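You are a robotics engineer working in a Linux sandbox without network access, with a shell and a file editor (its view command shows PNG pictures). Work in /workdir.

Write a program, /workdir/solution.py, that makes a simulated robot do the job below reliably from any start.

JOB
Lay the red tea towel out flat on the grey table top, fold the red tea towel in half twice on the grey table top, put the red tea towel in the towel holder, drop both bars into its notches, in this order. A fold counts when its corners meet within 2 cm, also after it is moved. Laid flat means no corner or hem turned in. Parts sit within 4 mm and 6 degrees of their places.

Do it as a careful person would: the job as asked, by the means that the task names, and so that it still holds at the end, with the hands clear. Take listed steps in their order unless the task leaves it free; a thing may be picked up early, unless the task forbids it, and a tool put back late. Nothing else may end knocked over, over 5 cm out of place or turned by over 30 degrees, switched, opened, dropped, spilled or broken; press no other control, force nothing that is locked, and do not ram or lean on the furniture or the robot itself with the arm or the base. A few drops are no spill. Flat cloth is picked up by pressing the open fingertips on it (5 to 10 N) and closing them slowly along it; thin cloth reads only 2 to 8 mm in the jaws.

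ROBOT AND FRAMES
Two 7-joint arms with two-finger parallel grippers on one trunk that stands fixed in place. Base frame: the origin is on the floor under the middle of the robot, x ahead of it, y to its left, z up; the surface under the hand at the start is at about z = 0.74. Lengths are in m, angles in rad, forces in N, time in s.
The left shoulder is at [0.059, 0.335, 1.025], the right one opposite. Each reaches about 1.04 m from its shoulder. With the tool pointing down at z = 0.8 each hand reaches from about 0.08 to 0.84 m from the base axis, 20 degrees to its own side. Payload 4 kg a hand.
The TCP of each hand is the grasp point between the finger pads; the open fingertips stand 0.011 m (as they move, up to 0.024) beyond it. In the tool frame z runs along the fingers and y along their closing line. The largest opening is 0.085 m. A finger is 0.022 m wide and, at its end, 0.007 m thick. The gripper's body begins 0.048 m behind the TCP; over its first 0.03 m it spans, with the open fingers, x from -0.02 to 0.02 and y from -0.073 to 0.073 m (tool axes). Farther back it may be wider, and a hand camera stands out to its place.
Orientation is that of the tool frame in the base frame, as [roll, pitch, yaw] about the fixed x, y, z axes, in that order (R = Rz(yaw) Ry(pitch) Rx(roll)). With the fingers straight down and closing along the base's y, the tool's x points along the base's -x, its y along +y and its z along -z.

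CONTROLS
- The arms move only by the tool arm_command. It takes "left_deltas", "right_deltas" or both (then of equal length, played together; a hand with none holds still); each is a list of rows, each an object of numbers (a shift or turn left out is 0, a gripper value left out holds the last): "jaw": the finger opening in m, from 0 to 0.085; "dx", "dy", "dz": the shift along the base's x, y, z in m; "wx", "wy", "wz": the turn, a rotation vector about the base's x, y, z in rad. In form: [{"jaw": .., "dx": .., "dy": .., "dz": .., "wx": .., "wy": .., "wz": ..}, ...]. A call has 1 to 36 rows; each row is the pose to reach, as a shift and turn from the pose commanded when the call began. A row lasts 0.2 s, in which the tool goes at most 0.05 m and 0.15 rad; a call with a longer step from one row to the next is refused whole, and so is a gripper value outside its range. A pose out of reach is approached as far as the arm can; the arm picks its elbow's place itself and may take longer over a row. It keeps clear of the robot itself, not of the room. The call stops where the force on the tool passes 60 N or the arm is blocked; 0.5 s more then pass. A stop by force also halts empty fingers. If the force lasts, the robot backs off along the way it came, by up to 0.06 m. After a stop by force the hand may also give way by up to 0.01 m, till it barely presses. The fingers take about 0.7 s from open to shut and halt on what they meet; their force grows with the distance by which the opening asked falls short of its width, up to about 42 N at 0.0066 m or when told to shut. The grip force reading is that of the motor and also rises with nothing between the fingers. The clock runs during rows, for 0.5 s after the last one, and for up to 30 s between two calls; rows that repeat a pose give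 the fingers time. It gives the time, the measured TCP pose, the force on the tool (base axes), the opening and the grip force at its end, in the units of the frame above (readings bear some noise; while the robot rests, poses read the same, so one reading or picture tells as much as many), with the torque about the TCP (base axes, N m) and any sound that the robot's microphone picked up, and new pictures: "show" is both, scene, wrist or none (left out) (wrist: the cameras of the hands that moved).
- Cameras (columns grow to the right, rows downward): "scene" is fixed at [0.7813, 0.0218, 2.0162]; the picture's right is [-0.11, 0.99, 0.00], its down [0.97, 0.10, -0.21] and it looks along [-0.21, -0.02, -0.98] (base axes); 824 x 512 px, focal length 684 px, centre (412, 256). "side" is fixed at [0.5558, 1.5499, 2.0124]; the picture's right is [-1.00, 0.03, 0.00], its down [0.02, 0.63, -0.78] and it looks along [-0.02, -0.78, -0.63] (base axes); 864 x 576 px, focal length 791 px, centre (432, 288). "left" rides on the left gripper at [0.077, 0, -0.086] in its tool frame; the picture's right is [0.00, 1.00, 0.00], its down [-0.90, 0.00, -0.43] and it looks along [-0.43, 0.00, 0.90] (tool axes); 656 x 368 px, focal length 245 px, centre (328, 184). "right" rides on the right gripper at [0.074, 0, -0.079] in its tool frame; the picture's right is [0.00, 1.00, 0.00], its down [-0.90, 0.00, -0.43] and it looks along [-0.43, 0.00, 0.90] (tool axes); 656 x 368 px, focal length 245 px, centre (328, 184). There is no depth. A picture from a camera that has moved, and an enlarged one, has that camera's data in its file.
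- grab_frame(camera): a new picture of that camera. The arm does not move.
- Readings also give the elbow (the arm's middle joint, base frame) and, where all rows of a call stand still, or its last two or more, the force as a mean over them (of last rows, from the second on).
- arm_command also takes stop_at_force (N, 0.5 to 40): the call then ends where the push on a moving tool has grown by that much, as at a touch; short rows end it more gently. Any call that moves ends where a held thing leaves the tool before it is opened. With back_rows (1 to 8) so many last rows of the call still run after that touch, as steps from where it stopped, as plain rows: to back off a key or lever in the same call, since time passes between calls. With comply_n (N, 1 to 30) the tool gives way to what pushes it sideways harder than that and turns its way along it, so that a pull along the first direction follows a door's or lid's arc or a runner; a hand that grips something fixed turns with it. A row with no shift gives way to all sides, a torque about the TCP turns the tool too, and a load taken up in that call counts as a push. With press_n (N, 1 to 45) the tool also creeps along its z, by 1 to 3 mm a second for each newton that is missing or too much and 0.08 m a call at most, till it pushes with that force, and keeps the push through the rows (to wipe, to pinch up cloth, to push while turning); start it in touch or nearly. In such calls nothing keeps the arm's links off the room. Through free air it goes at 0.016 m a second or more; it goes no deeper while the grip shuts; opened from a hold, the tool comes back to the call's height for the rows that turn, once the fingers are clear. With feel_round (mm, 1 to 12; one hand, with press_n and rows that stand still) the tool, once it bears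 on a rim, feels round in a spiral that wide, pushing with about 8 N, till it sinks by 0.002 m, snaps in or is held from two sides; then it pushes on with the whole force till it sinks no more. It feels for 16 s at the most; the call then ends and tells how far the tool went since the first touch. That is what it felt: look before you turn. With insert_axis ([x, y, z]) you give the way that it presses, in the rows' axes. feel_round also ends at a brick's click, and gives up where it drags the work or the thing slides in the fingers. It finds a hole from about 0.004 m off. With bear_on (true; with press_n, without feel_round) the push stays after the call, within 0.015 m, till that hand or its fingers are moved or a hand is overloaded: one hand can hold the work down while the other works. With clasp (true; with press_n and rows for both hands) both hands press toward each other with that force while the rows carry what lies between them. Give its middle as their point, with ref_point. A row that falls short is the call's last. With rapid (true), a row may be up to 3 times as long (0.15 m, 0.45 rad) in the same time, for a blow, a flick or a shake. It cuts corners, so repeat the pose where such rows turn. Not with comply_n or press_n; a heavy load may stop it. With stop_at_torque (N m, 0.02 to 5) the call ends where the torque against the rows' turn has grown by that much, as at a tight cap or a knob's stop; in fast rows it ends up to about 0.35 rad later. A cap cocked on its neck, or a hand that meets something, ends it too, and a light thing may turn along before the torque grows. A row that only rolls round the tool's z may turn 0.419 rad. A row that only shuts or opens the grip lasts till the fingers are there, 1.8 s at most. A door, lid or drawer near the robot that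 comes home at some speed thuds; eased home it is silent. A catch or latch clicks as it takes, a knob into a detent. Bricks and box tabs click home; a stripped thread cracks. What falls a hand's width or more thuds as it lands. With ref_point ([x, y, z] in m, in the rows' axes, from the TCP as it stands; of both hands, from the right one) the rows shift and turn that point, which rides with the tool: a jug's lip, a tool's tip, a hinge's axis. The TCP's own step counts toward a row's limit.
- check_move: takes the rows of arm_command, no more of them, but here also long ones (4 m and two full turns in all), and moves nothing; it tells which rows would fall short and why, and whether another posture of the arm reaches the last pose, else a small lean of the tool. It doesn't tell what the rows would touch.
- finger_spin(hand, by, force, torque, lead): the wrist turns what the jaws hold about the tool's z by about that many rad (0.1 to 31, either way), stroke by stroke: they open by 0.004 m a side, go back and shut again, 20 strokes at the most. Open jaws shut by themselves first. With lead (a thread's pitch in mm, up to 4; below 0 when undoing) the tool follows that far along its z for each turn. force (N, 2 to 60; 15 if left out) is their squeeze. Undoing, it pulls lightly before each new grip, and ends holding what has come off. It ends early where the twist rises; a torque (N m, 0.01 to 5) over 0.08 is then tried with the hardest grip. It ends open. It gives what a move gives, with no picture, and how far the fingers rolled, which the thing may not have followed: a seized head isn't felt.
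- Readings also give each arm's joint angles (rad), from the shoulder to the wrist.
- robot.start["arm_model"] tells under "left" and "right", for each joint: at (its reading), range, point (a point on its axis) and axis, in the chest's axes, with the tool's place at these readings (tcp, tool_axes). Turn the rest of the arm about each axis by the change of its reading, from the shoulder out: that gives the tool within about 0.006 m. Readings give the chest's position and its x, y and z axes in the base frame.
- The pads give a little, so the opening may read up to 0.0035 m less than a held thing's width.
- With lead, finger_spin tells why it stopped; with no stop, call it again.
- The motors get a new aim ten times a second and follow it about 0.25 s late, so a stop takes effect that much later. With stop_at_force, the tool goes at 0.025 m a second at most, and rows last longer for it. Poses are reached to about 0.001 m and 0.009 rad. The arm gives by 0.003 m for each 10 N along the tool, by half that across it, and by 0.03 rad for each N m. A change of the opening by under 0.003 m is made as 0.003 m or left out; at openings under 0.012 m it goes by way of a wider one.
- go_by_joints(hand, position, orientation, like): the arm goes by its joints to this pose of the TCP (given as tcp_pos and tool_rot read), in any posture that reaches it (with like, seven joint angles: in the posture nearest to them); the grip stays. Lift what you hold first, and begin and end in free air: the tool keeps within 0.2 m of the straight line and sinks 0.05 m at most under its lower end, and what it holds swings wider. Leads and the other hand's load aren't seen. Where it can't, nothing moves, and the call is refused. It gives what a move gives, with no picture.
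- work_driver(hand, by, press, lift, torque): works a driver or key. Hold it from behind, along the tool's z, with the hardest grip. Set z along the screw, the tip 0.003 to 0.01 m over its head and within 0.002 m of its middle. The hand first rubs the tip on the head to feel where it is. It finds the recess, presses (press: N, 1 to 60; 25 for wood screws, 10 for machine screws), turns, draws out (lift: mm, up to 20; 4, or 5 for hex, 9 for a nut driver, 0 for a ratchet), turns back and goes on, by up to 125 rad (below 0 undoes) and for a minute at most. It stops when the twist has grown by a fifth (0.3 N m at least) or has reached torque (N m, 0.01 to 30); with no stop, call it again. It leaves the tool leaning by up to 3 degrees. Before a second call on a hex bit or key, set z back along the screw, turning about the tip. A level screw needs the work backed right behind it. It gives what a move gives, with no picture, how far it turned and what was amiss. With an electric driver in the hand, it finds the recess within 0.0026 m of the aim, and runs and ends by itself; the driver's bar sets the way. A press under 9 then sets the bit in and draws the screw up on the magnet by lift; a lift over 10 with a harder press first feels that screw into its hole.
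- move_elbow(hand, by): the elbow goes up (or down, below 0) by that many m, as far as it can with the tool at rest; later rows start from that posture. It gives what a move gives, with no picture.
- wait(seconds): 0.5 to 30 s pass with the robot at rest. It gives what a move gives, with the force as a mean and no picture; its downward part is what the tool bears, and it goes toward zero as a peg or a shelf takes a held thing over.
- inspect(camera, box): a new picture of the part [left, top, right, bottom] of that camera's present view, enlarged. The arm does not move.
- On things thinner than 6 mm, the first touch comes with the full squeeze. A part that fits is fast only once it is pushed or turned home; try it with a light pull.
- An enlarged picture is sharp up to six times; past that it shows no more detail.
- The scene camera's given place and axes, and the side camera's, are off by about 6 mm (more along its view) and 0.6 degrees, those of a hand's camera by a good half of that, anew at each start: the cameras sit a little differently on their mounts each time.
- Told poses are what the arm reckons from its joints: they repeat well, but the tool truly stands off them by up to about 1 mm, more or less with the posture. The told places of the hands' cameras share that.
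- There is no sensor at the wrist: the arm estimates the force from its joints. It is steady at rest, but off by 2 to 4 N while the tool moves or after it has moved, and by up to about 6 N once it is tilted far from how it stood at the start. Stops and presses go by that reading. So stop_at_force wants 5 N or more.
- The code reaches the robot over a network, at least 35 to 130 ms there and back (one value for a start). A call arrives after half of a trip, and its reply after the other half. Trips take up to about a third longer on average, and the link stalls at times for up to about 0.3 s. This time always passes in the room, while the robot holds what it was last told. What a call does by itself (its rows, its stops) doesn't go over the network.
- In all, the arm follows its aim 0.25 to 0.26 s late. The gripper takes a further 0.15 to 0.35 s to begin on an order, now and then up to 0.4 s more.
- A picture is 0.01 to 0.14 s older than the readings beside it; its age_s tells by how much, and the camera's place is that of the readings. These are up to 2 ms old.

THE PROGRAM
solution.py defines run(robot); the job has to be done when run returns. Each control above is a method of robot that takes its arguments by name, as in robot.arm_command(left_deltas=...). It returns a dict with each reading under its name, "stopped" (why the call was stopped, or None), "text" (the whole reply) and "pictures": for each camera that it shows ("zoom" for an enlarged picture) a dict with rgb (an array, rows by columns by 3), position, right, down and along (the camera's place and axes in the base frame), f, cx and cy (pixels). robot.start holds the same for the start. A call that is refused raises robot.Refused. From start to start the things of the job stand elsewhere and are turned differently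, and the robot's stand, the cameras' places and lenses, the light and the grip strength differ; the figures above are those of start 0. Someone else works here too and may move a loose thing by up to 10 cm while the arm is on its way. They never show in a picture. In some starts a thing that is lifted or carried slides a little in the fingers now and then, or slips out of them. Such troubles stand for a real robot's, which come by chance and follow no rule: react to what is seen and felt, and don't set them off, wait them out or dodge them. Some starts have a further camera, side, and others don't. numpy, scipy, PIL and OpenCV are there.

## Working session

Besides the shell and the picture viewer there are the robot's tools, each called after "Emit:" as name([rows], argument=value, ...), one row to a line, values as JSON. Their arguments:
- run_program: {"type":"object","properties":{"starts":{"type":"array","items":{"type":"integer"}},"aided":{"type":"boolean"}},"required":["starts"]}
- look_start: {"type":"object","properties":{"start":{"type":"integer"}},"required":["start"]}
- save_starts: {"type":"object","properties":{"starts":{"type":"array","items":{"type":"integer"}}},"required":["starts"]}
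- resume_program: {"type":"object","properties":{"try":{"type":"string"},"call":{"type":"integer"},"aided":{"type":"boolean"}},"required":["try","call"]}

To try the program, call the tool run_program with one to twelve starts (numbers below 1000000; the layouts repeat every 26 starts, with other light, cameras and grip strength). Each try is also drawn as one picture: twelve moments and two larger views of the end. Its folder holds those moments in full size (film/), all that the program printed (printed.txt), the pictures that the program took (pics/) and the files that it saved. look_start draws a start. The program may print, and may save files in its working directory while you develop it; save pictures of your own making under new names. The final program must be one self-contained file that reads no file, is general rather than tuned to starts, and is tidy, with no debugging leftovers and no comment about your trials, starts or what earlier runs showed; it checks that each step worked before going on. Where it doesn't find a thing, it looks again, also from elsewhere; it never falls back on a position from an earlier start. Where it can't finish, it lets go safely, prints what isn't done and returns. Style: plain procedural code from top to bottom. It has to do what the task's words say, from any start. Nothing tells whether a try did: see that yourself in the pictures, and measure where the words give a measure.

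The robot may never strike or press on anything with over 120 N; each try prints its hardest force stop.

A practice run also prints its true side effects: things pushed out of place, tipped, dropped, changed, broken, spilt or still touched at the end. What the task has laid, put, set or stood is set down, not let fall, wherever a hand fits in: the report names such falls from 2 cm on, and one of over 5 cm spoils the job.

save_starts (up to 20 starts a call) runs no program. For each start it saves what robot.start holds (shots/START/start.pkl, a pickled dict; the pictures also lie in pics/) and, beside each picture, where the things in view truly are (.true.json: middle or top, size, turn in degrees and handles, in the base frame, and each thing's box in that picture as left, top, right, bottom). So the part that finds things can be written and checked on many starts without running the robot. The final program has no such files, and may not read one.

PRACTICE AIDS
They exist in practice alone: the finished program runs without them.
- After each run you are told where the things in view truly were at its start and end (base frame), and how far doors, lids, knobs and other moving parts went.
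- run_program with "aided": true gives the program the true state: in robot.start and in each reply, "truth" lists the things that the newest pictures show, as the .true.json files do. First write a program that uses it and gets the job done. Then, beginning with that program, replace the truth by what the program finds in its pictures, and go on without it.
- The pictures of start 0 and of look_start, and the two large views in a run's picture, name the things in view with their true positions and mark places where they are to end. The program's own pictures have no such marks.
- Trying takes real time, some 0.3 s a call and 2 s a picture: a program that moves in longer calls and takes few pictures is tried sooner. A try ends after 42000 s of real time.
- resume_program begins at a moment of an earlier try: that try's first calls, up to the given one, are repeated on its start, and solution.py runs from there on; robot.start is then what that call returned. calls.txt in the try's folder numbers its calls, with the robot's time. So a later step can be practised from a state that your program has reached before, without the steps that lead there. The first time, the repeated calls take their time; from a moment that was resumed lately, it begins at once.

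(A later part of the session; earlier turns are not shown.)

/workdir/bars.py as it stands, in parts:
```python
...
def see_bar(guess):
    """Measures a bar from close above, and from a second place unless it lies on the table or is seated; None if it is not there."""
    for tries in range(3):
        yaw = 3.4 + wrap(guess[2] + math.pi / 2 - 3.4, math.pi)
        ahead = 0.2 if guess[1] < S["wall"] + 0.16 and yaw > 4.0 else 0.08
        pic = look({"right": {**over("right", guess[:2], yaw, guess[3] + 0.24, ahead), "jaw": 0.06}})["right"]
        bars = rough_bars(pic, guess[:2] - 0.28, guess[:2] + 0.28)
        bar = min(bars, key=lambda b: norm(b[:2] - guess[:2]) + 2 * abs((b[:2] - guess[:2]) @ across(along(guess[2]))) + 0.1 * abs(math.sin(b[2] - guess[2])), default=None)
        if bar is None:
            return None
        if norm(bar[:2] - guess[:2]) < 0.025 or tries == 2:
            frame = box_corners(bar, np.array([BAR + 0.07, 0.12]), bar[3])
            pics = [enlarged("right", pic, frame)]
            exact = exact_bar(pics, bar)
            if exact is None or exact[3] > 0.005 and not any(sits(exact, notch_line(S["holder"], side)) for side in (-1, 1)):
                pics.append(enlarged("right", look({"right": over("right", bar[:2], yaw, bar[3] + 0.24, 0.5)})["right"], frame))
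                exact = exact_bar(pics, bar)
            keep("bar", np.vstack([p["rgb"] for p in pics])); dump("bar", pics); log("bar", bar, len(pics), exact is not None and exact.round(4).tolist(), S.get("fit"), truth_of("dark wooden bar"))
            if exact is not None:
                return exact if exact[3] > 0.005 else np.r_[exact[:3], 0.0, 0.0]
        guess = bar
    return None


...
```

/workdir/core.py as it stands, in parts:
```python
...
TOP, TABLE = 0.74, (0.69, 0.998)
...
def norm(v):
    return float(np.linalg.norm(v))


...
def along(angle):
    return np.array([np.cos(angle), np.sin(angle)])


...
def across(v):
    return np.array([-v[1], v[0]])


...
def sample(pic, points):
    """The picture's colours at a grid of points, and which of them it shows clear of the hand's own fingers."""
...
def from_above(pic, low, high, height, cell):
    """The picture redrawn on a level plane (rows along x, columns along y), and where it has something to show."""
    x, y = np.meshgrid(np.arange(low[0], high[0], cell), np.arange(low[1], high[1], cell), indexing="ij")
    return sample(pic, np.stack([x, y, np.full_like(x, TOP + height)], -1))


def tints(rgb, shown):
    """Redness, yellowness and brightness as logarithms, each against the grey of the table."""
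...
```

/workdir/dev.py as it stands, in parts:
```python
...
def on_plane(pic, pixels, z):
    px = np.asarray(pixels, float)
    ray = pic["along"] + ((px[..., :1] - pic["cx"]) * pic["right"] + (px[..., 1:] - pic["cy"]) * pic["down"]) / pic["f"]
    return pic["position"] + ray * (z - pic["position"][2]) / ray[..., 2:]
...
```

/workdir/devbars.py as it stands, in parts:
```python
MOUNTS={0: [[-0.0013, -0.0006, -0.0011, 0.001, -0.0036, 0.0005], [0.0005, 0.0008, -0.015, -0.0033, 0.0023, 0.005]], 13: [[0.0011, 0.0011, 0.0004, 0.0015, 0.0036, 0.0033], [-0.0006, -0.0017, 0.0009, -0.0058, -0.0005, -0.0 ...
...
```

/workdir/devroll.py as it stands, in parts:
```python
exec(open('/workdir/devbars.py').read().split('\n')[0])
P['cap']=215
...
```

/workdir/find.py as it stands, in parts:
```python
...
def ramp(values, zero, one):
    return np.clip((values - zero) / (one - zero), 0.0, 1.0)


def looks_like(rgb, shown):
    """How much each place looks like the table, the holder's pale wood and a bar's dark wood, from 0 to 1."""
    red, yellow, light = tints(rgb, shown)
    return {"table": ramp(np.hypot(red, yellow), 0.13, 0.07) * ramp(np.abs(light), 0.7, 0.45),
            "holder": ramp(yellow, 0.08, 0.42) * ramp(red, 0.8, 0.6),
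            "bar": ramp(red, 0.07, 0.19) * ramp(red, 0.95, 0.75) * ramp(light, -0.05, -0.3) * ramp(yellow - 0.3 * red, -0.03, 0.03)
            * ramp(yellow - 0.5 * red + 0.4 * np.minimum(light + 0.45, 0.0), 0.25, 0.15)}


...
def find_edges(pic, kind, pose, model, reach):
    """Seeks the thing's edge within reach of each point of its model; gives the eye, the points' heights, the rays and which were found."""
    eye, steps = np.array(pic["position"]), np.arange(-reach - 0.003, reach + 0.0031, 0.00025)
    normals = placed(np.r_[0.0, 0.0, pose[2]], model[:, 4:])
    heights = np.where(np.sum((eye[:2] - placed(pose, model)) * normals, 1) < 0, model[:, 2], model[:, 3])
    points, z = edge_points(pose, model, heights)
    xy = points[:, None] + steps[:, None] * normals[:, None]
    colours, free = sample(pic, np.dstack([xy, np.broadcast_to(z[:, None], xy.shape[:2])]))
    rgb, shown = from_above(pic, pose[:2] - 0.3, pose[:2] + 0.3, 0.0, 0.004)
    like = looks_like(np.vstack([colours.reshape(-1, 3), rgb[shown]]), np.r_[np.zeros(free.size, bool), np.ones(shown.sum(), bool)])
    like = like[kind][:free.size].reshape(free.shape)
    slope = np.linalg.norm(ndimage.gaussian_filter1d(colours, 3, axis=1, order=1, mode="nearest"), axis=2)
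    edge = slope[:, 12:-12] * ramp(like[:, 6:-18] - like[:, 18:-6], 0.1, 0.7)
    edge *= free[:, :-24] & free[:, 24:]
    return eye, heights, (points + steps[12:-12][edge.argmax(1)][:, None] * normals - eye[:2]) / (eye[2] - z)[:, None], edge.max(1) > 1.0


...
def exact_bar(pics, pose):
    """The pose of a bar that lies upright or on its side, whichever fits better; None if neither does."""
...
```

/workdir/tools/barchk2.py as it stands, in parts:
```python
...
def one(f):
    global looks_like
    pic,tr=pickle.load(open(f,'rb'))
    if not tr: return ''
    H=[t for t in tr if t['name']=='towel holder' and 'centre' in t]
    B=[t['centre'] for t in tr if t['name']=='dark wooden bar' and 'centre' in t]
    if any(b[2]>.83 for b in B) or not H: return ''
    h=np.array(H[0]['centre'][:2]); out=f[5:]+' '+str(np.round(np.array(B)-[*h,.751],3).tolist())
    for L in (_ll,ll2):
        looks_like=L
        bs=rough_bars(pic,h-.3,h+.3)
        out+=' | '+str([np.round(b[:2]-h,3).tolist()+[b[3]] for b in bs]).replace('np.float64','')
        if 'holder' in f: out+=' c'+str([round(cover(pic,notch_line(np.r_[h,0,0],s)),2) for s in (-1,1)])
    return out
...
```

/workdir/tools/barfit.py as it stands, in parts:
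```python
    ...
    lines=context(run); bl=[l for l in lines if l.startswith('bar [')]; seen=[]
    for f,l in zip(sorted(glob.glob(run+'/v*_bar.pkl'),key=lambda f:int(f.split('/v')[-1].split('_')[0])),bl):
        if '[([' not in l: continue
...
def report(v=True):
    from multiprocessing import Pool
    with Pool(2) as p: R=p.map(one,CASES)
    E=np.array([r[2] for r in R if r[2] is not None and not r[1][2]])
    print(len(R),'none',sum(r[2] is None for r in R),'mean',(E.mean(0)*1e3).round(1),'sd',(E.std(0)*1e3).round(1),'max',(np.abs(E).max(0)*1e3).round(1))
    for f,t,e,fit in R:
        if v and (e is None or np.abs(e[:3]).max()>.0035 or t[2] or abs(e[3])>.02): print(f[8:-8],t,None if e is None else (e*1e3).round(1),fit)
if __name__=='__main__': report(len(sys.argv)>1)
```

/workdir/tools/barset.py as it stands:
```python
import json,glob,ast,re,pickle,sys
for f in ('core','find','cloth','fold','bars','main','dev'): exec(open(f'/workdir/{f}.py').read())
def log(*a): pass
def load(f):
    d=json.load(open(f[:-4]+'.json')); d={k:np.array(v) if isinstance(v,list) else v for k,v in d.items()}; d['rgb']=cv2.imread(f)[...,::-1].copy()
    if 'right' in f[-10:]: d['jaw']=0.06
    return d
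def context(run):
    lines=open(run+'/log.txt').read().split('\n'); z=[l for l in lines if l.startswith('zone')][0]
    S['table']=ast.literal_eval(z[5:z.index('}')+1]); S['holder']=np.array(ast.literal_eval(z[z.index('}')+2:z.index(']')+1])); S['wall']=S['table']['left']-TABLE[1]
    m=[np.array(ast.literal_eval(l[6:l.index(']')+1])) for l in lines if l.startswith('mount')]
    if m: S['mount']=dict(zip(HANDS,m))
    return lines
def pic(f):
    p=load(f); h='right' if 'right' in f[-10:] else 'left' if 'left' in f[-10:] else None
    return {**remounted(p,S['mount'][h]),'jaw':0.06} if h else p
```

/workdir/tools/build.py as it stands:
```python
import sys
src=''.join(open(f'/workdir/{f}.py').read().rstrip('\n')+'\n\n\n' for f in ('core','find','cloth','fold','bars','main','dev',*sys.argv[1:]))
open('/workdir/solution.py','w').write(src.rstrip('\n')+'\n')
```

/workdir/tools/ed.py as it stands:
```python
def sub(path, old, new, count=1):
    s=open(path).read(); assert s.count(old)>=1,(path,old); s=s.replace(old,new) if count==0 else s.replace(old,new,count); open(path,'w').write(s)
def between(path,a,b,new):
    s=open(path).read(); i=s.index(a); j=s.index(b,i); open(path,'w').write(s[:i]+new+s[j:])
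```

```bash
cd /workdir; python3 - <<'E'
exec(open('tools/ed.py').read())
sub('find.py','''    slope = np.linalg.norm(ndimage.gaussian_filter1d(colours, 3, axis=1, order=1, mode="nearest"), axis=2)
''','''    tones = colours if kind == "bar" else 2 * (colours[..., :1] - colours[..., 2:])
    slope = np.linalg.norm(ndimage.gaussian_filter1d(tones, 3, axis=1, order=1, mode="nearest"), axis=2)
''')
E
python3 tools/holdfit.py; python3 tools/t8.py 2>&1 | grep -v "holder 0:0... 0:0...$"
```

```text
96 none 0 mean [-0.5 -0.2  0.2 -3.4 -0. ] sd [0.8 0.9 2.9 0.8 0. ] max [2.2 1.6 6.  5.  0.1] share 0.9961458333333333
keep077/077_start0
   v27_bar [-1.3  0.6 -4.1 -1.7  0. ]
   v29_holder 1:1.00 [-2.5  4.2 -0.5 19.8 -0. ] 0:0.08
   v30_bar [-0.6  0.7  4.7 -1.6  0. ]
   v31_holder 1:1.00 None 0:0.10
   v32_holder 1:1.00 [-0.6  0.8  2.7 -1.5 -0. ] 1:0.93 [ 0.2  0.2 -1.6 -0.9 -0. ]
keep077/077_start11
   v28_bar [-2.2 -5.  10.9 -7.7 -0. ]
   v30_holder 1:1.00 [-0.8  2.4  0.1  9.7 -0. ] 0:0.14
   v31_holder 1:1.00 [-0.9  2.3 -1.6  9.9 -0. ] 0:0.12
   v32_holder 1:1.00 [-0.9  2.4  1.3 10.  -0. ] 0:0.13
   v33_holder 1:1.00 [-0.9  2.5  1.3  9.8 -0. ] 0:0.13
   v34_holder 1:1.00 [-0.8  2.4  0.8  9.8 -0. ] 0:0.13
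   v35_holder 1:1.00 [-0.9  2.2  4.6  9.9 -0. ] 0:0.13
keep077/077_start13
   v27_bar [ 0.   0.9 -1.  -0.7  0. ]
   v29_holder 1:1.00 [ 0.9  2.2  0.9  8.7 -0. ] 0:0.18
   v30_bar [ 0.1  0.6 11.6 -0.9  0. ]
   v31_holder 1:1.00 None 0:0.14
   v32_holder 1:1.00 [ 1.6  0.9  0.4 -0.2 -0. ] 1:0.95 [-1.1  0.3 -1.   0.3 -0. ]
keep077/077_start14
   v30_bar [-1.1 -1.1 -6.9 -1.1 -0. ]
   v31_bar [-1.7 -3.9 -8.1 -8.4 -0. ]
   v32_bar [-1.8 -4.4 -8.2 -8.6 -0. ]
   v33_bar [-0.8 -0.7 -4.1 -0.9  0. ]
   v35_holder 1:1.00 [-1.2 -0.5 -4.8 -0.4  0. ] 0:0.12
   v36_bar [-0.   0.1 -4.4 -0.7 -0. ]
   v38_holder 0:0.13 1:0.94 [ 0.3 -0.8 -1.1 -0.4 -0. ]
   v39_bar [-0.6 -0.2  0.4 -0.8 -0. ]
   v41_holder 1:1.00 [ 0.3 -0.4 -2.9 -0.4  0. ] 0:0.11
   v42_bar [-0.9 -0.6 -2.1 -0.8  0. ]
   v43_holder 1:1.00 None 0:0.13
keep077/077_start16
   v39_bar [-0.6 -0.2  4.5 -0.7  0. ]
   v41_holder 1:1.00 [-1.6  4.6 -2.6 26.7 -0. ] 0:0.11
   v42_bar [-1.2 -1.   4.  -0.5  0. ]
   v43_holder 1:1.00 [ 1.9 -0.4 -2.5 -2.9 -0. ] 0:0.13
   v44_holder 1:1.00 [ 1.6  0.1 -3.1 -0.  -0. ] 1:1.00 [ 0.2 -0.9 -2.5 -0.  -0. ]
keep077/077_start18
   v27_bar [-1.  -4.4 10.7 -7.5 -0. ]
   v29_holder 1:1.00 [-2.9  2.4  3.6 17.8 -0. ] 0:0.11
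   v30_bar [ 0.3 -0.1 14.   0.1  0. ]
   v31_holder 1:1.00 None 0:0.12
   v32_holder 1:1.00 [ 1.2 -0.2  4.7  0.9  0. ] 1:0.99 [ 0.  -0.5  5.5  1.1  0. ]
keep077/077_start7
   v27_bar [ 0.5  0.   3.7 -1.3  0. ]
   v29_holder 1:0.99 [ 1.5 -0.   2.9 -1.  -0. ] 0:0.09
   v30_holder 1:0.98 [ 1.2  0.1  5.3 -0.7 -0. ] 0:0.10
   v31_holder 1:0.99 [ 1.5 -0.2  5.  -0.8 -0. ] 0:0.11
   v32_holder 1:0.99 [ 1.4 -0.1  4.9 -0.8 -0. ] 0:0.10
   v33_holder 1:0.97 [ 1.6 -0.1  3.8 -0.7 -0. ] 0:0.11
   v34_holder 1:0.98 [ 1.5 -0.   3.5 -0.4 -0. ] 0:0.12
keep078/078_start17
   v34_bar [-1.5  0.4 -1.9 -0.6 -0. ]
   v36_holder 1:1.00 [-0.1 -0.3  2.1  0.  -0. ] 0:0.14
   v37_bar [-1.2 -0.2  3.9 -0.8  0. ]
   v38_holder 1:1.00 None 0:0.14
   v39_holder 1:1.00 [-0.1 -0.2 -0.7  0.1 -0. ] 1:0.94 [ 0.  -1.1 -5.6 -0.2 -0. ]
keep078/078_start5
   v28_bar [-3.2  0.4  9.1  0.5  0. ]
   v30_bar [-2.8 -0.5  2.1  0.5  0. ]
   v32_bar [-2.5 -0.4  1.9  0.1  0. ]
   v34_bar [-2.9 -0.3  5.7  0.3  0. ]
   v36_bar [-2.8 -0.4  8.7  0.7  0. ]
   v38_bar [-2.7 -0.2  8.5  0.2  0. ]
   v40_bar [-3.   0.  10.3  0.4  0. ]
   v42_bar [-2.4 -0.1 -2.2  0.5  0. ]
```

```bash
cd /workdir; cat > /tmp/t16.py <<'E'
exec(open('/workdir/tools/barset.py').read())
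for run,f in (('keep077/077_start18','v27_bar'),('keep077/077_start11','v28_bar'),('keep077/077_start14','v31_bar')):
    context(run); p,tr=pickle.load(open(f'{run}/{f}.pkl','rb'))
    c=on_plane(p,[p['rgb'].shape[1]/2,p['rgb'].shape[0]/2],.751); tb=[(np.array(t['centre']),t['yaw']) for t in tr if t['name']=='dark wooden bar' and 'centre' in t]; t=min(tb,key=lambda t:norm(t[0][:2]-c[:2])); line=np.r_[t[0][:2],math.radians(t[1]+90),0,0]
    for sgn in (-1,1):
      u,v=np.meshgrid(sgn*np.arange(.12,.15,.002),np.arange(-.004,.004,.0004))
      xy=line[:2]+u[...,None]*along(line[2])+v[...,None]*across(along(line[2]))
      col,free=sample(p,np.dstack([xy,np.full_like(u,TOP+line[3]+.02)]))
      rgb, shown = from_above(p, line[:2] - 0.3, line[:2] + 0.3, 0.0, 0.004)
      a=np.vstack([col.reshape(-1, 3), rgb[shown]]); m=np.r_[np.zeros(free.size, bool), np.ones(shown.sum(), bool)]
      print(run,sgn)
      for n,x in zip('rylk',tints(a,m)+[looks_like(a,m)['bar']]): print('  ',n,x[:free.size].reshape(free.shape).mean(0).round(2))
E
python3 /tmp/t16.py
```

```text
keep077/077_start18 -1
   r [ 0.18  0.18  0.18  0.18  0.22  0.29  0.17  0.18  0.19  0.19  0.05 -0.03
 -0.03 -0.03 -0.03]
   y [ 0.05  0.05  0.05  0.05  0.08  0.18  0.04  0.06  0.06  0.07 -0.01 -0.04
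 -0.04 -0.04 -0.05]
   l [-0.46 -0.46 -0.46 -0.45 -0.67 -1.14 -0.48 -0.46 -0.46 -0.47 -0.19 -0.02
  0.03  0.07  0.08]
   k [0.39 0.44 0.35 0.42 0.82 1.   0.22 0.57 0.59 0.65 0.   0.   0.   0.
 0.  ]
keep077/077_start18 1
   r [ 0.37  0.36  0.37  0.36  0.34  0.27  0.32  0.33  0.33  0.33  0.08  0.
 -0.    0.   -0.  ]
   y [0.27 0.27 0.28 0.27 0.24 0.13 0.21 0.23 0.23 0.22 0.04 0.02 0.02 0.01
 0.02]
   l [-0.88 -0.88 -0.89 -0.89 -1.05 -0.92 -0.94 -0.9  -0.9  -0.91 -0.56 -0.44
 -0.39 -0.35 -0.33]
   k [1.   1.   1.   1.   1.   1.   1.   1.   1.   1.   0.06 0.   0.   0.
 0.  ]
keep077/077_start11 -1
   r [ 0.17  0.17  0.17  0.17  0.36  0.2   0.17  0.18  0.17  0.21 -0.03 -0.04
 -0.03 -0.04 -0.03]
   y [ 0.04  0.05  0.05  0.06  0.23  0.06  0.04  0.05  0.05  0.07 -0.05 -0.05
 -0.06 -0.06 -0.06]
   l [-0.43 -0.43 -0.43 -0.43 -1.29 -0.71 -0.45 -0.46 -0.45 -0.6  -0.    0.02
  0.05  0.07  0.08]
   k [0.29 0.38 0.34 0.47 1.   0.55 0.3  0.38 0.39 0.68 0.   0.   0.   0.
 0.  ]
keep077/077_start11 1
   r [ 0.35  0.35  0.35  0.35  0.33  0.31  0.28  0.31  0.32  0.31  0.19  0.
 -0.   -0.01 -0.01]
   y [ 0.26  0.25  0.24  0.25  0.22  0.16  0.14  0.2   0.21  0.2   0.1  -0.01
 -0.01 -0.02 -0.01]
   l [-0.94 -0.93 -0.93 -0.92 -0.98 -1.24 -0.94 -0.92 -0.92 -0.91 -0.82 -0.43
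 -0.38 -0.31 -0.27]
   k [1.   1.   1.   1.   1.   1.   1.   1.   1.   1.   0.93 0.   0.   0.
 0.  ]
keep077/077_start14 -1
   r [ 0.21  0.2   0.21  0.2   0.37  0.16  0.19  0.19  0.19  0.15 -0.02 -0.04
 -0.06 -0.06 -0.06]
   y [ 0.09  0.09  0.08  0.1   0.28  0.04  0.07  0.08  0.08  0.05 -0.03 -0.04
 -0.07 -0.07 -0.07]
   l [-0.38 -0.38 -0.38 -0.37 -1.38 -0.51 -0.44 -0.41 -0.43 -0.43  0.09 -1.2
 -2.94 -2.94 -2.94]
   k [0.83 0.91 0.75 0.96 1.   0.22 0.71 0.77 0.76 0.39 0.   0.   0.   0.
 0.  ]
keep077/077_start14 1
   r [0.38 0.38 0.37 0.39 0.37 0.28 0.33 0.34 0.33 0.33 0.12 0.03 0.02 0.03
 0.02]
   y [0.29 0.27 0.28 0.29 0.32 0.14 0.22 0.24 0.26 0.25 0.08 0.02 0.02 0.04
 0.04]
   l [-0.76 -0.77 -0.76 -0.83 -1.07 -0.88 -0.88 -0.85 -0.86 -0.84 -0.77 -0.72
 -0.64 -0.55 -0.49]
   k [1.   1.   1.   1.   1.   0.94 1.   1.   1.   1.   0.39 0.   0.   0.
 0.  ]
```

```bash
cd /workdir; cat > /tmp/t17.py <<'E'
exec(open('/workdir/tools/barfit.py').read().replace("if __name__=='__main__'","if 0"))
ONE=[]
for run in sorted(glob.glob('/workdir/keep07[78]/*')):
    for f in sorted(glob.glob(run+'/v*_bar.pkl')):
        p,tr=pickle.load(open(f,'rb')); tb=[(np.array(t['centre']),t['yaw'],t.get('tilt')) for t in tr if t['name']=='dark wooden bar' and 'centre' in t]
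        c=on_plane(p,[p['rgb'].shape[1]/2,p['rgb'].shape[0]/2],.751); t=min(tb,key=lambda t:norm(t[0][:2]-c[:2]))
        ONE.append((p,np.r_[t[0][:2],math.radians(t[1]+90),t[0][2]-.751,0]))
src=open('/workdir/find.py').read()
for a,b in (('18:-6], 0.1, 0.7)','18:-6], 0.1, 0.7)'),('18:-6], 0.1, 0.7)','18:-6], 0.1, 0.45)'),('18:-6], 0.1, 0.7)','18:-6], 0.05, 0.35)'),('0.3 * red, -0.03, 0.03)','0.3 * red, -0.04, 0.0)'),('0.3 * red, -0.03, 0.03)','0.4 * red, -0.07, -0.03)')):
    assert a in src
    exec(src.replace(a,b)); print(b); report(False)
    E=np.array([x-g for p,g in ONE if (x:=exact_bar([p],g)) is not None]); print('  one',len(E),len(ONE),(E.std(0)*1e3).round(1),(np.abs(E).max(0)*1e3).round(1))
E
python3 /tmp/t17.py
```

```text
18:-6], 0.1, 0.7)
88 none 4 mean [-0.2  0.5  0.1 -2.6] sd [ 1.2  1.1  2.2 12.3] max [ 3.8  4.9  9.2 51.4]
  one 27 27 [1.1 1.6 6.3 2.8 0. ] [ 3.2  5.  14.   8.6  0. ]
18:-6], 0.1, 0.45)
88 none 4 mean [-0.4  0.5  0.  -1.6] sd [ 1.7  1.2  2.4 13.7] max [ 8.6  5.   9.4 54.4]
  one 27 27 [1.2 1.4 6.5 2.7 0. ] [ 3.4  4.4 14.   9.7  0. ]
18:-6], 0.05, 0.35)
88 none 4 mean [-0.5  0.5  0.  -0.3] sd [ 1.9  1.2  2.4 15. ] max [ 9.1  4.5  9.2 60.8]
  one 27 27 [1.2 1.4 6.5 2.7 0. ] [ 3.4  4.4 14.8  9.6  0. ]
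0.3 * red, -0.04, 0.0)
88 none 4 mean [-0.2  0.5  0.1 -2.7] sd [ 1.2  1.1  2.2 11.8] max [ 3.8  5.1  9.3 41.2]
  one 27 27 [1.2 1.  6.9 1.7 0. ] [ 3.9  4.5 18.4  8.7  0. ]
0.4 * red, -0.07, -0.03)
88 none 4 mean [-0.2  0.5  0.1 -2.8] sd [ 1.2  1.1  2.2 11.6] max [ 3.8  5.   9.3 42.6]
  one 27 27 [1.1 1.  6.7 1.7 0. ] [ 3.8  4.5 17.7  8.8  0. ]
```

```bash
cd /workdir; python3 - <<'E'
exec(open('tools/ed.py').read())
sub('find.py','ramp(yellow - 0.3 * red, -0.03, 0.03)','ramp(yellow - 0.3 * red, -0.04, 0.0)')
sub('bars.py','if exact is None or exact[3] > 0.005 and not','if exact is None or abs(exact[3]) > 0.005 and not')
s=open('devroll.py').read().split('\n'); s[0]=open('devbars.py').read().split('\n')[0]; open('devroll.py','w').write('\n'.join(s))
E
python3 tools/t8.py 2>&1 | grep holder | grep -o " 0:0\.[0-9]*" | sort | uniq -c | tail -8;  python3 tools/t8.py 2>&1 | grep "1:.*1:"; python3 tools/build.py devroll; python3 tools/names.py solution.py; python3 -c "
exec(open('/workdir/devbars.py').read().split('\n')[0]); print(MOUNTS.keys())"
```

```text
      9  0:0.15
      3  0:0.16
      3  0:0.18
      1  0:0.21
      1  0:0.22
      2  0:0.35
      4  0:0.36
      1  0:0.38
   v32_holder 1:1.00 [-0.6  1.  -0.5 -1.4 -0. ] 1:1.00 [ 0.2  0.2 -0.4 -0.9 -0. ]
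   v32_holder 1:1.00 [ 1.7  0.8  0.8 -0.2 -0. ] 1:1.00 [-1.   0.4 -0.   0.4  0. ]
   v44_holder 1:1.00 [ 1.6  0.  -3.2 -0.1 -0. ] 1:1.00 [ 0.2 -1.  -1.7 -0.1 -0. ]
   v32_holder 1:1.00 [ 1.2 -0.2  5.6  0.9  0. ] 1:1.00 [ 0.  -0.3  4.9  1.1  0. ]
   v39_holder 1:1.00 [-0.1 -0.1 -0.4  0.  -0. ] 1:0.96 [ 0.  -1.3 -4.7 -0.2  0. ]
unused: ['V', 'jaws', 'on_plane', 'restore', 'saved_view', 'set_table', 'sidelook', 'zoom']
dict_keys([0, 13, 18, 3, 4, 9, 11, 7, 15, 10, 6, 1, 12, 14, 16, 19, 2, 5, 8, 17])
```

Emit:
run_program(starts=[4,7,17,30,33,43,56,59,69], aided=true)

```text
start 4: the program ran to its end; ended at 221 s after 76 calls; force stops 0; side effects: towel bar1 is still touched; picture: runs/081_start4/film.png
truly, at the start (base frame, m): red tea towel middle [0.515, -0.192, 0.768], its own corners [[0.454, -0.115, 0.741], [0.408, -0.239, 0.741], [0.56, -0.327, 0.751], [0.623, -0.097, 0.741]], 20% lying open; grey table top top [0.578, -0.374, 0.74], turned -90.0 degrees; towel holder top [0.518, -0.674, 0.748], turned -90.0 degrees; dark wooden bar middle [0.274, -0.641, 0.751], turned -178.0 degrees; dark wooden bar middle [0.334, -0.633, 0.751], turned 176.0 degrees; towel holder middle [0.518, -0.674, 0.77], turned -90.0 degrees; scrap dish middle [0.343, 0.234, 0.751], turned -90.0 degrees; tap handle middle [0.429, 0.374, 0.892], turned -90.0 degrees
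truly, at the end (base frame, m): red tea towel middle [0.473, -0.257, 0.762], its own corners [[0.448, -0.112, 0.741], [0.401, -0.234, 0.742], [0.35, -0.272, 0.741], [0.478, -0.386, 0.741]], 22% lying open; grey table top top [0.578, -0.374, 0.74], turned -90.0 degrees; towel holder top [0.518, -0.674, 0.748], turned -90.0 degrees; dark wooden bar middle [0.274, -0.641, 0.751], turned -178.0 degrees; dark wooden bar middle [0.696, -0.317, 0.751], turned 180.0 degrees; tap handle middle [0.429, 0.374, 0.892], turned -90.0 degrees; ribbed cover nut middle [0.468, 0.374, 0.852], turned -90.0 degrees; scrap dish middle [0.343, 0.234, 0.751], turned -90.0 degrees; scaled cartridge middle [0.417, 0.519, 0.774], turned -90.0 degrees; towel holder middle [0.518, -0.674, 0.77], turned -90.0 degrees; leaflet middle [0.747, 0.374, 0.873], turned -90.0 degrees

start 7: the program ran to its end; ended at 217 s after 81 calls; force stops 0; side effects: none; picture: runs/081_start7/film.png
truly, at the start (base frame, m): red tea towel middle [0.447, -0.008, 0.765], its own corners [[0.405, 0.076, 0.741], [0.352, -0.029, 0.741], [0.446, -0.041, 0.786], [0.6, 0.091, 0.743]], 21% lying open; grey table top top [0.578, -0.174, 0.74], turned -90.0 degrees; towel holder top [0.518, -0.474, 0.748], turned -90.0 degrees; dark wooden bar middle [0.271, -0.492, 0.751], turned -179.0 degrees; dark wooden bar middle [0.327, -0.404, 0.751], turned -176.0 degrees; towel holder middle [0.518, -0.474, 0.77], turned -90.0 degrees
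truly, at the end (base frame, m): red tea towel middle [0.447, -0.008, 0.765], its own corners [[0.405, 0.076, 0.741], [0.352, -0.029, 0.741], [0.449, -0.047, 0.768], [0.599, 0.092, 0.742]], 21% lying open; grey table top top [0.578, -0.174, 0.74], turned -90.0 degrees; towel holder top [0.518, -0.474, 0.748], turned -90.0 degrees; dark wooden bar middle [0.271, -0.492, 0.751], turned -179.0 degrees; dark wooden bar middle [0.697, -0.083, 0.751], turned -1.0 degrees; tap handle middle [0.428, 0.574, 0.892], turned -90.0 degrees; ribbed cover nut middle [0.468, 0.574, 0.852], turned -90.0 degrees; scrap dish middle [0.343, 0.434, 0.751], turned -90.0 degrees; scaled cartridge middle [0.416, 0.719, 0.774], turned -90.0 degrees; leaflet middle [0.746, 0.574, 0.873], turned -90.0 degrees; towel holder middle [0.518, -0.474, 0.77], turned -90.0 degrees

start 17: the program ran to its end; ended at 50 s after 19 calls; force stops 0; side effects: none; picture: runs/081_start17/film.png
truly, at the start (base frame, m): red tea towel middle [0.435, -0.152, 0.767], its own corners [[0.461, -0.068, 0.741], [0.341, -0.132, 0.742], [0.411, -0.191, 0.796], [0.617, -0.113, 0.742]], 20% lying open; grey table top top [0.578, -0.274, 0.74], turned -90.0 degrees; towel holder top [0.518, -0.574, 0.748], turned -90.0 degrees; dark wooden bar middle [0.266, -0.495, 0.751], turned -179.0 degrees; dark wooden bar middle [0.32, -0.611, 0.751], turned 176.0 degrees; towel holder middle [0.518, -0.574, 0.77], turned -90.0 degrees
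truly, at the end (base frame, m): red tea towel middle [0.435, -0.152, 0.767], its own corners [[0.461, -0.068, 0.741], [0.341, -0.132, 0.742], [0.412, -0.191, 0.795], [0.617, -0.111, 0.742]], 20% lying open; grey table top top [0.578, -0.274, 0.74], turned -90.0 degrees; towel holder top [0.518, -0.574, 0.748], turned -90.0 degrees; dark wooden bar middle [0.266, -0.495, 0.751], turned -179.0 degrees; dark wooden bar middle [0.326, -0.553, 0.751], turned 176.0 degrees; tap handle middle [0.428, 0.474, 0.892], turned -90.0 degrees; ribbed cover nut middle [0.468, 0.474, 0.852], turned -90.0 degrees; scrap dish middle [0.343, 0.334, 0.751], turned -90.0 degrees; scaled cartridge middle [0.416, 0.619, 0.774], turned -90.0 degrees; leaflet middle [0.747, 0.474, 0.873], turned -90.0 degrees; towel holder middle [0.518, -0.574, 0.77], turned -90.0 degrees

start 30: the program ran to its end; ended at 215 s after 77 calls; force stops 0; side effects: towel bar1 is still touched; picture: runs/081_start30/film.png
truly, at the start (base frame, m): red tea towel middle [0.515, -0.192, 0.768], its own corners [[0.454, -0.115, 0.741], [0.408, -0.239, 0.741], [0.56, -0.327, 0.751], [0.623, -0.097, 0.741]], 20% lying open; grey table top top [0.578, -0.374, 0.74], turned -90.0 degrees; towel holder top [0.518, -0.674, 0.748], turned -90.0 degrees; dark wooden bar middle [0.274, -0.641, 0.751], turned -178.0 degrees; dark wooden bar middle [0.334, -0.633, 0.751], turned 176.0 degrees; towel holder middle [0.518, -0.674, 0.77], turned -90.0 degrees
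truly, at the end (base frame, m): red tea towel middle [0.512, -0.2, 0.766], its own corners [[0.454, -0.115, 0.741], [0.408, -0.239, 0.741], [0.486, -0.333, 0.75], [0.64, -0.13, 0.741]], 19% lying open; grey table top top [0.578, -0.374, 0.74], turned -90.0 degrees; towel holder top [0.518, -0.674, 0.748], turned -90.0 degrees; dark wooden bar middle [0.274, -0.641, 0.751], turned -178.0 degrees; dark wooden bar middle [0.702, -0.312, 0.751], turned -179.0 degrees; tap handle middle [0.429, 0.374, 0.892], turned -90.0 degrees; ribbed cover nut middle [0.468, 0.374, 0.852], turned -90.0 degrees; scrap dish middle [0.343, 0.234, 0.751], turned -90.0 degrees; scaled cartridge middle [0.417, 0.519, 0.774], turned -90.0 degrees; towel holder middle [0.518, -0.674, 0.77], turned -90.0 degrees; leaflet middle [0.747, 0.374, 0.873], turned -90.0 degrees

start 33: the program ran to its end; ended at 222 s after 74 calls; force stops 0; side effects: towel bar1 is still touched; picture: runs/081_start33/film.png
truly, at the start (base frame, m): red tea towel middle [0.447, -0.008, 0.765], its own corners [[0.405, 0.076, 0.741], [0.352, -0.03, 0.741], [0.446, -0.041, 0.786], [0.6, 0.091, 0.743]], 21% lying open; grey table top top [0.578, -0.174, 0.74], turned -90.0 degrees; towel holder top [0.518, -0.474, 0.748], turned -90.0 degrees; dark wooden bar middle [0.271, -0.492, 0.751], turned -179.0 degrees; dark wooden bar middle [0.327, -0.404, 0.751], turned -176.0 degrees; towel holder middle [0.518, -0.474, 0.77], turned -90.0 degrees
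truly, at the end (base frame, m): red tea towel middle [0.447, -0.01, 0.765], its own corners [[0.405, 0.076, 0.741], [0.352, -0.03, 0.741], [0.449, -0.047, 0.768], [0.61, 0.064, 0.743]], 20% lying open; grey table top top [0.578, -0.174, 0.74], turned -90.0 degrees; towel holder top [0.518, -0.474, 0.748], turned -90.0 degrees; dark wooden bar middle [0.271, -0.492, 0.751], turned -179.0 degrees; dark wooden bar middle [0.697, -0.08, 0.751], turned 180.0 degrees; tap handle middle [0.429, 0.574, 0.892], turned -90.0 degrees; ribbed cover nut middle [0.468, 0.574, 0.852], turned -90.0 degrees; scrap dish middle [0.343, 0.434, 0.751], turned -90.0 degrees; scaled cartridge middle [0.417, 0.719, 0.774], turned -90.0 degrees; leaflet middle [0.747, 0.574, 0.873], turned -90.0 degrees; towel holder middle [0.518, -0.474, 0.77], turned -90.0 degrees

start 43: the program ran to its end; ended at 223 s after 89 calls; force stops 0; side effects: towel bar1 is still touched; red towel is still touched; picture: runs/081_start43/film.png
truly, at the start (base frame, m): red tea towel middle [0.435, -0.152, 0.767], its own corners [[0.461, -0.069, 0.741], [0.341, -0.132, 0.742], [0.411, -0.191, 0.796], [0.617, -0.114, 0.742]], 20% lying open; grey table top top [0.578, -0.274, 0.74], turned -90.0 degrees; towel holder top [0.518, -0.574, 0.748], turned -90.0 degrees; dark wooden bar middle [0.266, -0.495, 0.751], turned -179.0 degrees; dark wooden bar middle [0.32, -0.611, 0.751], turned 176.0 degrees; towel holder middle [0.518, -0.574, 0.77], turned -90.0 degrees
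truly, at the end (base frame, m): red tea towel middle [0.436, -0.16, 0.766], its own corners [[0.461, -0.069, 0.741], [0.341, -0.132, 0.742], [0.417, -0.197, 0.794], [0.587, -0.165, 0.744]], 20% lying open; grey table top top [0.578, -0.274, 0.74], turned -90.0 degrees; towel holder top [0.518, -0.574, 0.748], turned -90.0 degrees; dark wooden bar middle [0.266, -0.495, 0.751], turned -179.0 degrees; dark wooden bar middle [0.68, -0.174, 0.773], turned 179.0 degrees; tap handle middle [0.429, 0.474, 0.892], turned -90.0 degrees; ribbed cover nut middle [0.468, 0.474, 0.852], turned -90.0 degrees; scrap dish middle [0.343, 0.334, 0.751], turned -90.0 degrees; scaled cartridge middle [0.417, 0.619, 0.774], turned -90.0 degrees; leaflet middle [0.747, 0.474, 0.873], turned -90.0 degrees; towel holder middle [0.518, -0.574, 0.77], turned -90.0 degrees

start 56: the program ran to its end; ended at 222 s after 96 calls; force stops 0; side effects: towel bar1 is still touched; red towel is still touched; picture: runs/081_start56/film.png
truly, at the start (base frame, m): red tea towel middle [0.515, -0.191, 0.768], its own corners [[0.454, -0.115, 0.741], [0.408, -0.239, 0.741], [0.56, -0.327, 0.751], [0.623, -0.096, 0.741]], 20% lying open; grey table top top [0.578, -0.374, 0.74], turned -90.0 degrees; towel holder top [0.518, -0.674, 0.748], turned -90.0 degrees; dark wooden bar middle [0.274, -0.641, 0.751], turned -178.0 degrees; dark wooden bar middle [0.334, -0.633, 0.751], turned 176.0 degrees; scrap dish middle [0.343, 0.234, 0.751], turned -90.0 degrees; tap handle middle [0.428, 0.374, 0.892], turned -90.0 degrees; towel holder middle [0.518, -0.674, 0.77], turned -90.0 degrees; ribbed cover nut middle [0.468, 0.374, 0.852], turned -90.0 degrees
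truly, at the end (base frame, m): red tea towel middle [0.484, -0.272, 0.761], its own corners [[0.449, -0.113, 0.741], [0.399, -0.232, 0.741], [0.358, -0.269, 0.743], [0.546, -0.437, 0.741]], 24% lying open; grey table top top [0.578, -0.374, 0.74], turned -90.0 degrees; towel holder top [0.518, -0.674, 0.748], turned -90.0 degrees; dark wooden bar middle [0.274, -0.641, 0.751], turned -178.0 degrees; dark wooden bar middle [0.68, -0.316, 0.774], turned -1.0 degrees; tap handle middle [0.428, 0.374, 0.892], turned -90.0 degrees; ribbed cover nut middle [0.468, 0.374, 0.852], turned -90.0 degrees; scrap dish middle [0.343, 0.234, 0.751], turned -90.0 degrees; scaled cartridge middle [0.416, 0.519, 0.774], turned -90.0 degrees; towel holder middle [0.518, -0.674, 0.77], turned -90.0 degrees; leaflet middle [0.747, 0.374, 0.873], turned -90.0 degrees

start 59: the program ran to its end; ended at 216 s after 80 calls; force stops 0; side effects: none; picture: runs/081_start59/film.png
truly, at the start (base frame, m): red tea towel middle [0.447, -0.008, 0.765], its own corners [[0.405, 0.076, 0.741], [0.352, -0.03, 0.741], [0.446, -0.041, 0.786], [0.6, 0.091, 0.743]], 21% lying open; grey table top top [0.578, -0.174, 0.74], turned -90.0 degrees; towel holder top [0.518, -0.474, 0.748], turned -90.0 degrees; dark wooden bar middle [0.271, -0.492, 0.751], turned -179.0 degrees; dark wooden bar middle [0.327, -0.404, 0.751], turned -176.0 degrees; towel holder middle [0.518, -0.474, 0.77], turned -90.0 degrees
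truly, at the end (base frame, m): red tea towel middle [0.447, -0.01, 0.765], its own corners [[0.405, 0.076, 0.741], [0.352, -0.03, 0.741], [0.448, -0.048, 0.768], [0.609, 0.066, 0.743]], 20% lying open; grey table top top [0.578, -0.174, 0.74], turned -90.0 degrees; towel holder top [0.518, -0.474, 0.748], turned -90.0 degrees; dark wooden bar middle [0.271, -0.492, 0.751], turned -179.0 degrees; dark wooden bar middle [0.697, -0.084, 0.751], turned -2.0 degrees; tap handle middle [0.429, 0.574, 0.892], turned -90.0 degrees; ribbed cover nut middle [0.468, 0.574, 0.852], turned -90.0 degrees; scrap dish middle [0.343, 0.434, 0.751], turned -90.0 degrees; scaled cartridge middle [0.417, 0.719, 0.774], turned -90.0 degrees; leaflet middle [0.747, 0.574, 0.873], turned -90.0 degrees; towel holder middle [0.518, -0.474, 0.77], turned -90.0 degrees

start 69: the program ran to its end; ended at 219 s after 89 calls; force stops 0; side effects: towel bar1 is still touched; picture: runs/081_start69/film.png
truly, at the start (base frame, m): red tea towel middle [0.435, -0.152, 0.767], its own corners [[0.461, -0.068, 0.741], [0.341, -0.132, 0.742], [0.411, -0.191, 0.796], [0.617, -0.113, 0.742]], 20% lying open; grey table top top [0.578, -0.274, 0.74], turned -90.0 degrees; towel holder top [0.518, -0.574, 0.748], turned -90.0 degrees; dark wooden bar middle [0.266, -0.495, 0.751], turned -179.0 degrees; dark wooden bar middle [0.32, -0.611, 0.751], turned 176.0 degrees; towel holder middle [0.518, -0.574, 0.77], turned -90.0 degrees; scrap dish middle [0.343, 0.334, 0.751], turned -90.0 degrees
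truly, at the end (base frame, m): red tea towel middle [0.441, -0.172, 0.764], its own corners [[0.461, -0.068, 0.741], [0.341, -0.132, 0.742], [0.324, -0.247, 0.741], [0.627, -0.281, 0.741]], 24% lying open; grey table top top [0.578, -0.274, 0.74], turned -90.0 degrees; towel holder top [0.518, -0.574, 0.748], turned -90.0 degrees; dark wooden bar middle [0.266, -0.495, 0.751], turned -179.0 degrees; dark wooden bar middle [0.69, -0.173, 0.751], turned -179.0 degrees; tap handle middle [0.428, 0.474, 0.892], turned -90.0 degrees; ribbed cover nut middle [0.468, 0.474, 0.852], turned -90.0 degrees; scrap dish middle [0.343, 0.334, 0.751], turned -90.0 degrees; scaled cartridge middle [0.416, 0.619, 0.774], turned -90.0 degrees; leaflet middle [0.747, 0.474, 0.873], turned -90.0 degrees; towel holder middle [0.518, -0.574, 0.77], turned -90.0 degrees
```

```bash
cd /workdir; for d in runs/081_start*; do echo $d; grep -A3 "^ROLL w 0.02" $d/log.txt | grep -v "^--" | cut -c1-150 | paste - - - - | sed 's/np.float64//g; s/  */ /g' | cut -c1-260; grep -i "again\|TROUBLE" $d/log.txt | head -3; done
```

```text
runs/081_start17
TROUBLE time cap
runs/081_start30
again stopped in row 3 (right hand): the held thing left the tool; the commanded pose is now the measured one
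TROUBLE time cap
runs/081_start33
TROUBLE time cap
runs/081_start4
TROUBLE time cap
runs/081_start43
TROUBLE time cap
runs/081_start56
ROLL w 0.022 (0.85, 0.01, 1) pitch 0.0 z 0.0169 [-1.9, -0.3, -1.0]	 down [([0.681, -0.318, 0.757], 139)]	 open [([0.678, -0.319, 0.756], 145)]	 end []
again stopped in row 20 (right hand): the held thing left the tool; the commanded pose is now the measured one
TROUBLE time cap
runs/081_start59
again stopped in row 3 (right hand): the held thing left the tool; the commanded pose is now the measured one
again a hand fell short of its goal
again a hand fell short of its goal
runs/081_start69
TROUBLE time cap
runs/081_start7
again a hand fell short of its goal
again a hand fell short of its goal
again a hand fell short of its goal
```

```bash
cd /workdir; cp -r runs/081_* /tmp/ 2>/dev/null; for d in runs/081_start*; do echo "== $d"; grep "^ROLL\|^  end\|^  down\|^  open\|again" $d/log.txt | sed 's/np.float64//g; s/  */ /g' | cut -c1-110 | head -16; done
```

```text
== runs/081_start17
ROLL w 0.0168 (1.2, 0.008, 0) pitch 0.0 z 0.0263 [-1.8, -1.6, 3.1]
 end []
== runs/081_start30
ROLL w 0.0145 (1.2, 0.01, 0) pitch 0.0 z 0.0275 [-0.2, 0.1, 1.9]
 end [([0.701, -0.312, 0.751], 0)]
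ROLL w 0.0145 (1.2, 0.01, 0) pitch 0.0 z 0.0259 [0.3, 1.4, 0.2]
 end [([0.696, -0.305, 0.751], 0)]
ROLL w 0.0148 (1.2, 0.008, 0) pitch 0.0 z 0.0263 [1.1, -1.1, 3.0]
 end [([0.7, -0.307, 0.751], 0)]
again stopped in row 3 (right hand): the held thing left the tool; the commanded pose is now the measured one
ROLL w 0.0148 (1.2, 0.008, 0) pitch 0.0 z 0.0262 [1.0, 0.3, 1.3]
 end [([0.695, -0.308, 0.751], 0)]
ROLL w 0.0145 (1.2, 0.008, 0) pitch 0.0 z 0.0253 [0.3, 0.3, 0.5]
 end [([0.702, -0.213, 0.751], 0)]
ROLL w 0.0145 (1.2, 0.008, 0) pitch 0.0 z 0.0269 [1.3, 0.7, 1.5]
 end [([0.696, -0.312, 0.751], 0)]
ROLL w 0.0148 (1.2, 0.008, 0) pitch 0.0 z 0.0261 [1.7, -0.7, 0.7]
 end [([0.694, -0.313, 0.751], 0)]
== runs/081_start33
ROLL w 0.0144 (1.2, 0.01, 0) pitch 0.0 z 0.026 [0.1, 0.3, -1.0]
 end [([0.699, -0.082, 0.751], 0)]
ROLL w 0.0 (1.2, 0.01, 0) pitch 0.0 z 0.0253 [-2.1, 0.1, 1.1]
 end [([0.713, -0.148, 0.751], 0)]
ROLL w 0.0144 (1.2, 0.01, 0) pitch 0.0 z 0.0256 [1.3, 2.0, 0.7]
 end [([0.702, -0.08, 0.751], 0)]
ROLL w 0.0144 (1.2, 0.01, 0) pitch 0.0 z 0.026 [0.4, 0.4, 0.1]
 end [([0.693, -0.083, 0.751], 0)]
ROLL w 0.0144 (1.2, 0.008, 0) pitch 0.0 z 0.0258 [-0.8, 1.7, -1.7]
 end [([0.694, -0.082, 0.751], 0)]
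ROLL w 0.0144 (1.2, 0.008, 0) pitch 0.0 z 0.0255 [0.8, 1.1, -1.2]
 end [([0.696, -0.082, 0.751], 0)]
ROLL w 0.0144 (1.2, 0.008, 0) pitch 0.0 z 0.0251 [0.2, 0.0, 0.7]
 end [([0.698, -0.08, 0.751], 0)]
== runs/081_start4
ROLL w 0.0143 (1.2, 0.008, 0) pitch 0.0 z 0.0275 [-0.2, 0.5, 1.7]
 end [([0.694, -0.316, 0.751], 0)]
ROLL w 0.0143 (1.2, 0.008, 0) pitch 0.0 z 0.0265 [-1.9, 2.1, 3.7]
 end [([0.693, -0.318, 0.751], 0)]
ROLL w 0.0148 (1.2, 0.01, 0) pitch 0.0 z 0.0266 [-0.7, 1.0, 2.6]
 end [([0.693, -0.316, 0.751], 0)]
ROLL w 0.0143 (1.2, 0.01, 0) pitch 0.0 z 0.0269 [-0.6, 1.8, 1.4]
 end [([0.693, -0.315, 0.751], 0)]
ROLL w 0.0143 (1.2, 0.01, 0) pitch 0.0 z 0.0265 [-1.4, 1.0, 1.1]
 end [([0.693, -0.317, 0.751], 0)]
ROLL w 0.0148 (1.2, 0.01, 0) pitch 0.0 z 0.0263 [-1.2, 0.9, 3.9]
 end [([0.694, -0.317, 0.751], 0)]
ROLL w 0.0143 (1.2, 0.01, 0) pitch 0.0 z 0.026 [-1.5, 0.7, 1.5]
 end [([0.694, -0.317, 0.751], 0)]
ROLL w 0.0143 (1.2, 0.01, 0) pitch 0.0 z 0.0265 [0.2, 1.5, 1.4]
 end [([0.696, -0.317, 0.751], 0)]
== runs/081_start43
ROLL w 0.0147 (1.2, 0.01, 0) pitch 0.0 z 0.0279 [-0.4, -1.2, -0.6]
 end [([0.696, -0.184, 0.751], 0)]
ROLL w 0.0147 (1.2, 0.01, 0) pitch 0.0 z 0.0267 [-1.2, -1.3, -1.1]
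 end [([0.7, -0.172, 0.751], 0)]
ROLL w 0.0147 (1.2, 0.01, 0) pitch 0.0 z 0.0269 [-0.3, -1.2, 0.6]
 end [([0.697, -0.174, 0.751], 0)]
ROLL w 0.0147 (1.2, 0.01, 0) pitch 0.0 z 0.0269 [-0.4, -0.6, 0.8]
 end [([0.699, -0.184, 0.751], 0)]
ROLL w 0.0147 (1.2, 0.01, 0) pitch 0.0 z 0.0278 [-1.0, -0.6, 0.4]
 end [([0.699, -0.174, 0.751], 0)]
ROLL w 0.0147 (1.2, 0.01, 0) pitch 0.0 z 0.0273 [0.2, -0.7, -2.0]
 end [([0.697, -0.182, 0.751], 0)]
ROLL w 0.0147 (1.2, 0.008, 0) pitch 0.0 z 0.0272 [-0.1, -1.3, 1.9]
 end [([0.698, -0.182, 0.751], 0)]
== runs/081_start56
ROLL w 0.0144 (1.2, 0.008, 0) pitch 0.0 z 0.0277 [-3.0, -1.5, -1.1]
 end [([0.694, -0.316, 0.751], 0)]
ROLL w 0.0144 (1.2, 0.008, 0) pitch 0.0 z 0.026 [-2.6, -2.9, 0.4]
 end [([0.694, -0.316, 0.751], 0)]
ROLL w 0.0144 (1.2, 0.01, 0) pitch 0.0 z 0.027 [-3.5, -1.5, -0.5]
 end [([0.695, -0.317, 0.751], 0)]
ROLL w 0.0144 (1.2, 0.01, 0) pitch 0.0 z 0.0271 [-4.3, -1.6, -0.5]
 end [([0.696, -0.316, 0.751], 0)]
ROLL w 0.0144 (1.2, 0.01, 0) pitch 0.0 z 0.0261 [-3.7, -2.0, 0.3]
 end [([0.693, -0.317, 0.751], 0)]
ROLL w 0.0144 (1.2, 0.01, 0) pitch 0.0 z 0.0263 [-3.4, -2.6, 0.3]
 end [([0.697, -0.317, 0.751], 0)]
again stopped in row 20 (right hand): the held thing left the tool; the commanded pose is now the measured one
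ROLL w 0.022 (0.85, 0.01, 1) pitch 0.0 z 0.0169 [-1.9, -0.3, -1.0]
 down [([0.681, -0.318, 0.757], 139)]
 open [([0.678, -0.319, 0.756], 145)]
== runs/081_start59
ROLL w 0.0144 (1.2, 0.008, 0) pitch 0.0 z 0.0265 [1.4, 0.0, 0.5]
 end [([0.69, -0.073, 0.751], 0)]
ROLL w 0.0144 (1.2, 0.008, 0) pitch 0.0 z 0.0264 [1.2, -0.9, 0.8]
 end [([0.692, -0.071, 0.751], 0)]
ROLL w 0.0149 (1.2, 0.008, 0) pitch 0.0 z 0.026 [0.2, -1.1, 1.6]
 end [([0.699, -0.016, 0.751], 0)]
ROLL w 0.0144 (1.2, 0.008, 0) pitch -0.2 z 0.029 [-0.2, -0.2, 0.9]
 end [([0.7, -0.083, 0.751], 0)]
ROLL w 0.0149 (1.2, 0.01, 0) pitch 0.0 z 0.0274 [0.3, -1.0, 0.5]
 end [([0.698, -0.085, 0.751], 0)]
again stopped in row 3 (right hand): the held thing left the tool; the commanded pose is now the measured one
ROLL w 0.0144 (1.2, 0.01, 0) pitch 0.0 z 0.0269 [0.5, -1.2, 2.8]
 end [([0.697, -0.084, 0.751], 0)]
again a hand fell short of its goal
again a hand fell short of its goal
== runs/081_start69
ROLL w 0.0143 (1.2, 0.008, 0) pitch 0.0 z 0.0276 [0.2, -2.9, 0.8]
 end [([0.695, -0.174, 0.751], 0)]
ROLL w 0.0143 (1.2, 0.008, 0) pitch 0.0 z 0.026 [0.7, -2.3, 2.3]
 end [([0.692, -0.173, 0.751], 0)]
ROLL w 0.0143 (1.2, 0.008, 0) pitch 0.0 z 0.0261 [0.1, -1.0, 1.5]
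 end [([0.694, -0.172, 0.751], 0)]
ROLL w 0.0143 (1.2, 0.008, 0) pitch 0.0 z 0.0264 [-0.6, -0.5, 0.4]
 end [([0.693, -0.176, 0.751], 0)]
ROLL w 0.0143 (1.2, 0.008, 0) pitch 0.0 z 0.0259 [-0.7, -1.5, 1.7]
 end [([0.701, -0.176, 0.751], 0)]
ROLL w 0.0143 (1.2, 0.008, 0) pitch 0.0 z 0.026 [0.0, -2.2, -1.1]
 end [([0.698, -0.171, 0.751], 0)]
ROLL w 0.0147 (1.2, 0.01, 0) pitch 0.0 z 0.0262 [-0.8, -1.1, 0.2]
 end [([0.695, -0.173, 0.751], 0)]
== runs/081_start7
ROLL w 0.0144 (1.2, 0.008, 0) pitch 0.0 z 0.0262 [-0.7, 2.2, 1.6]
 end [([0.705, -0.14, 0.751], 0)]
ROLL w 0.0144 (1.2, 0.008, 0) pitch 0.0 z 0.0264 [0.0, 1.5, 2.1]
 end [([0.692, -0.085, 0.751], 0)]
ROLL w 0.0144 (1.2, 0.008, 0) pitch 0.0 z 0.0266 [1.2, 1.8, 3.0]
 end [([0.695, -0.084, 0.751], 0)]
ROLL w 0.0144 (1.2, 0.008, 0) pitch 0.0 z 0.0266 [1.3, 2.3, 2.5]
 end [([0.699, -0.082, 0.751], 0)]
ROLL w 0.0148 (1.2, 0.01, 0) pitch 0.0 z 0.026 [0.0, 3.0, 2.8]
 end [([0.699, -0.083, 0.751], 0)]
ROLL w 0.0144 (1.2, 0.01, 0) pitch 0.0 z 0.0267 [-0.6, 2.0, 2.2]
 end [([0.697, -0.083, 0.751], 0)]
again a hand fell short of its goal
again a hand fell short of its goal
again a hand fell short of its goal
```

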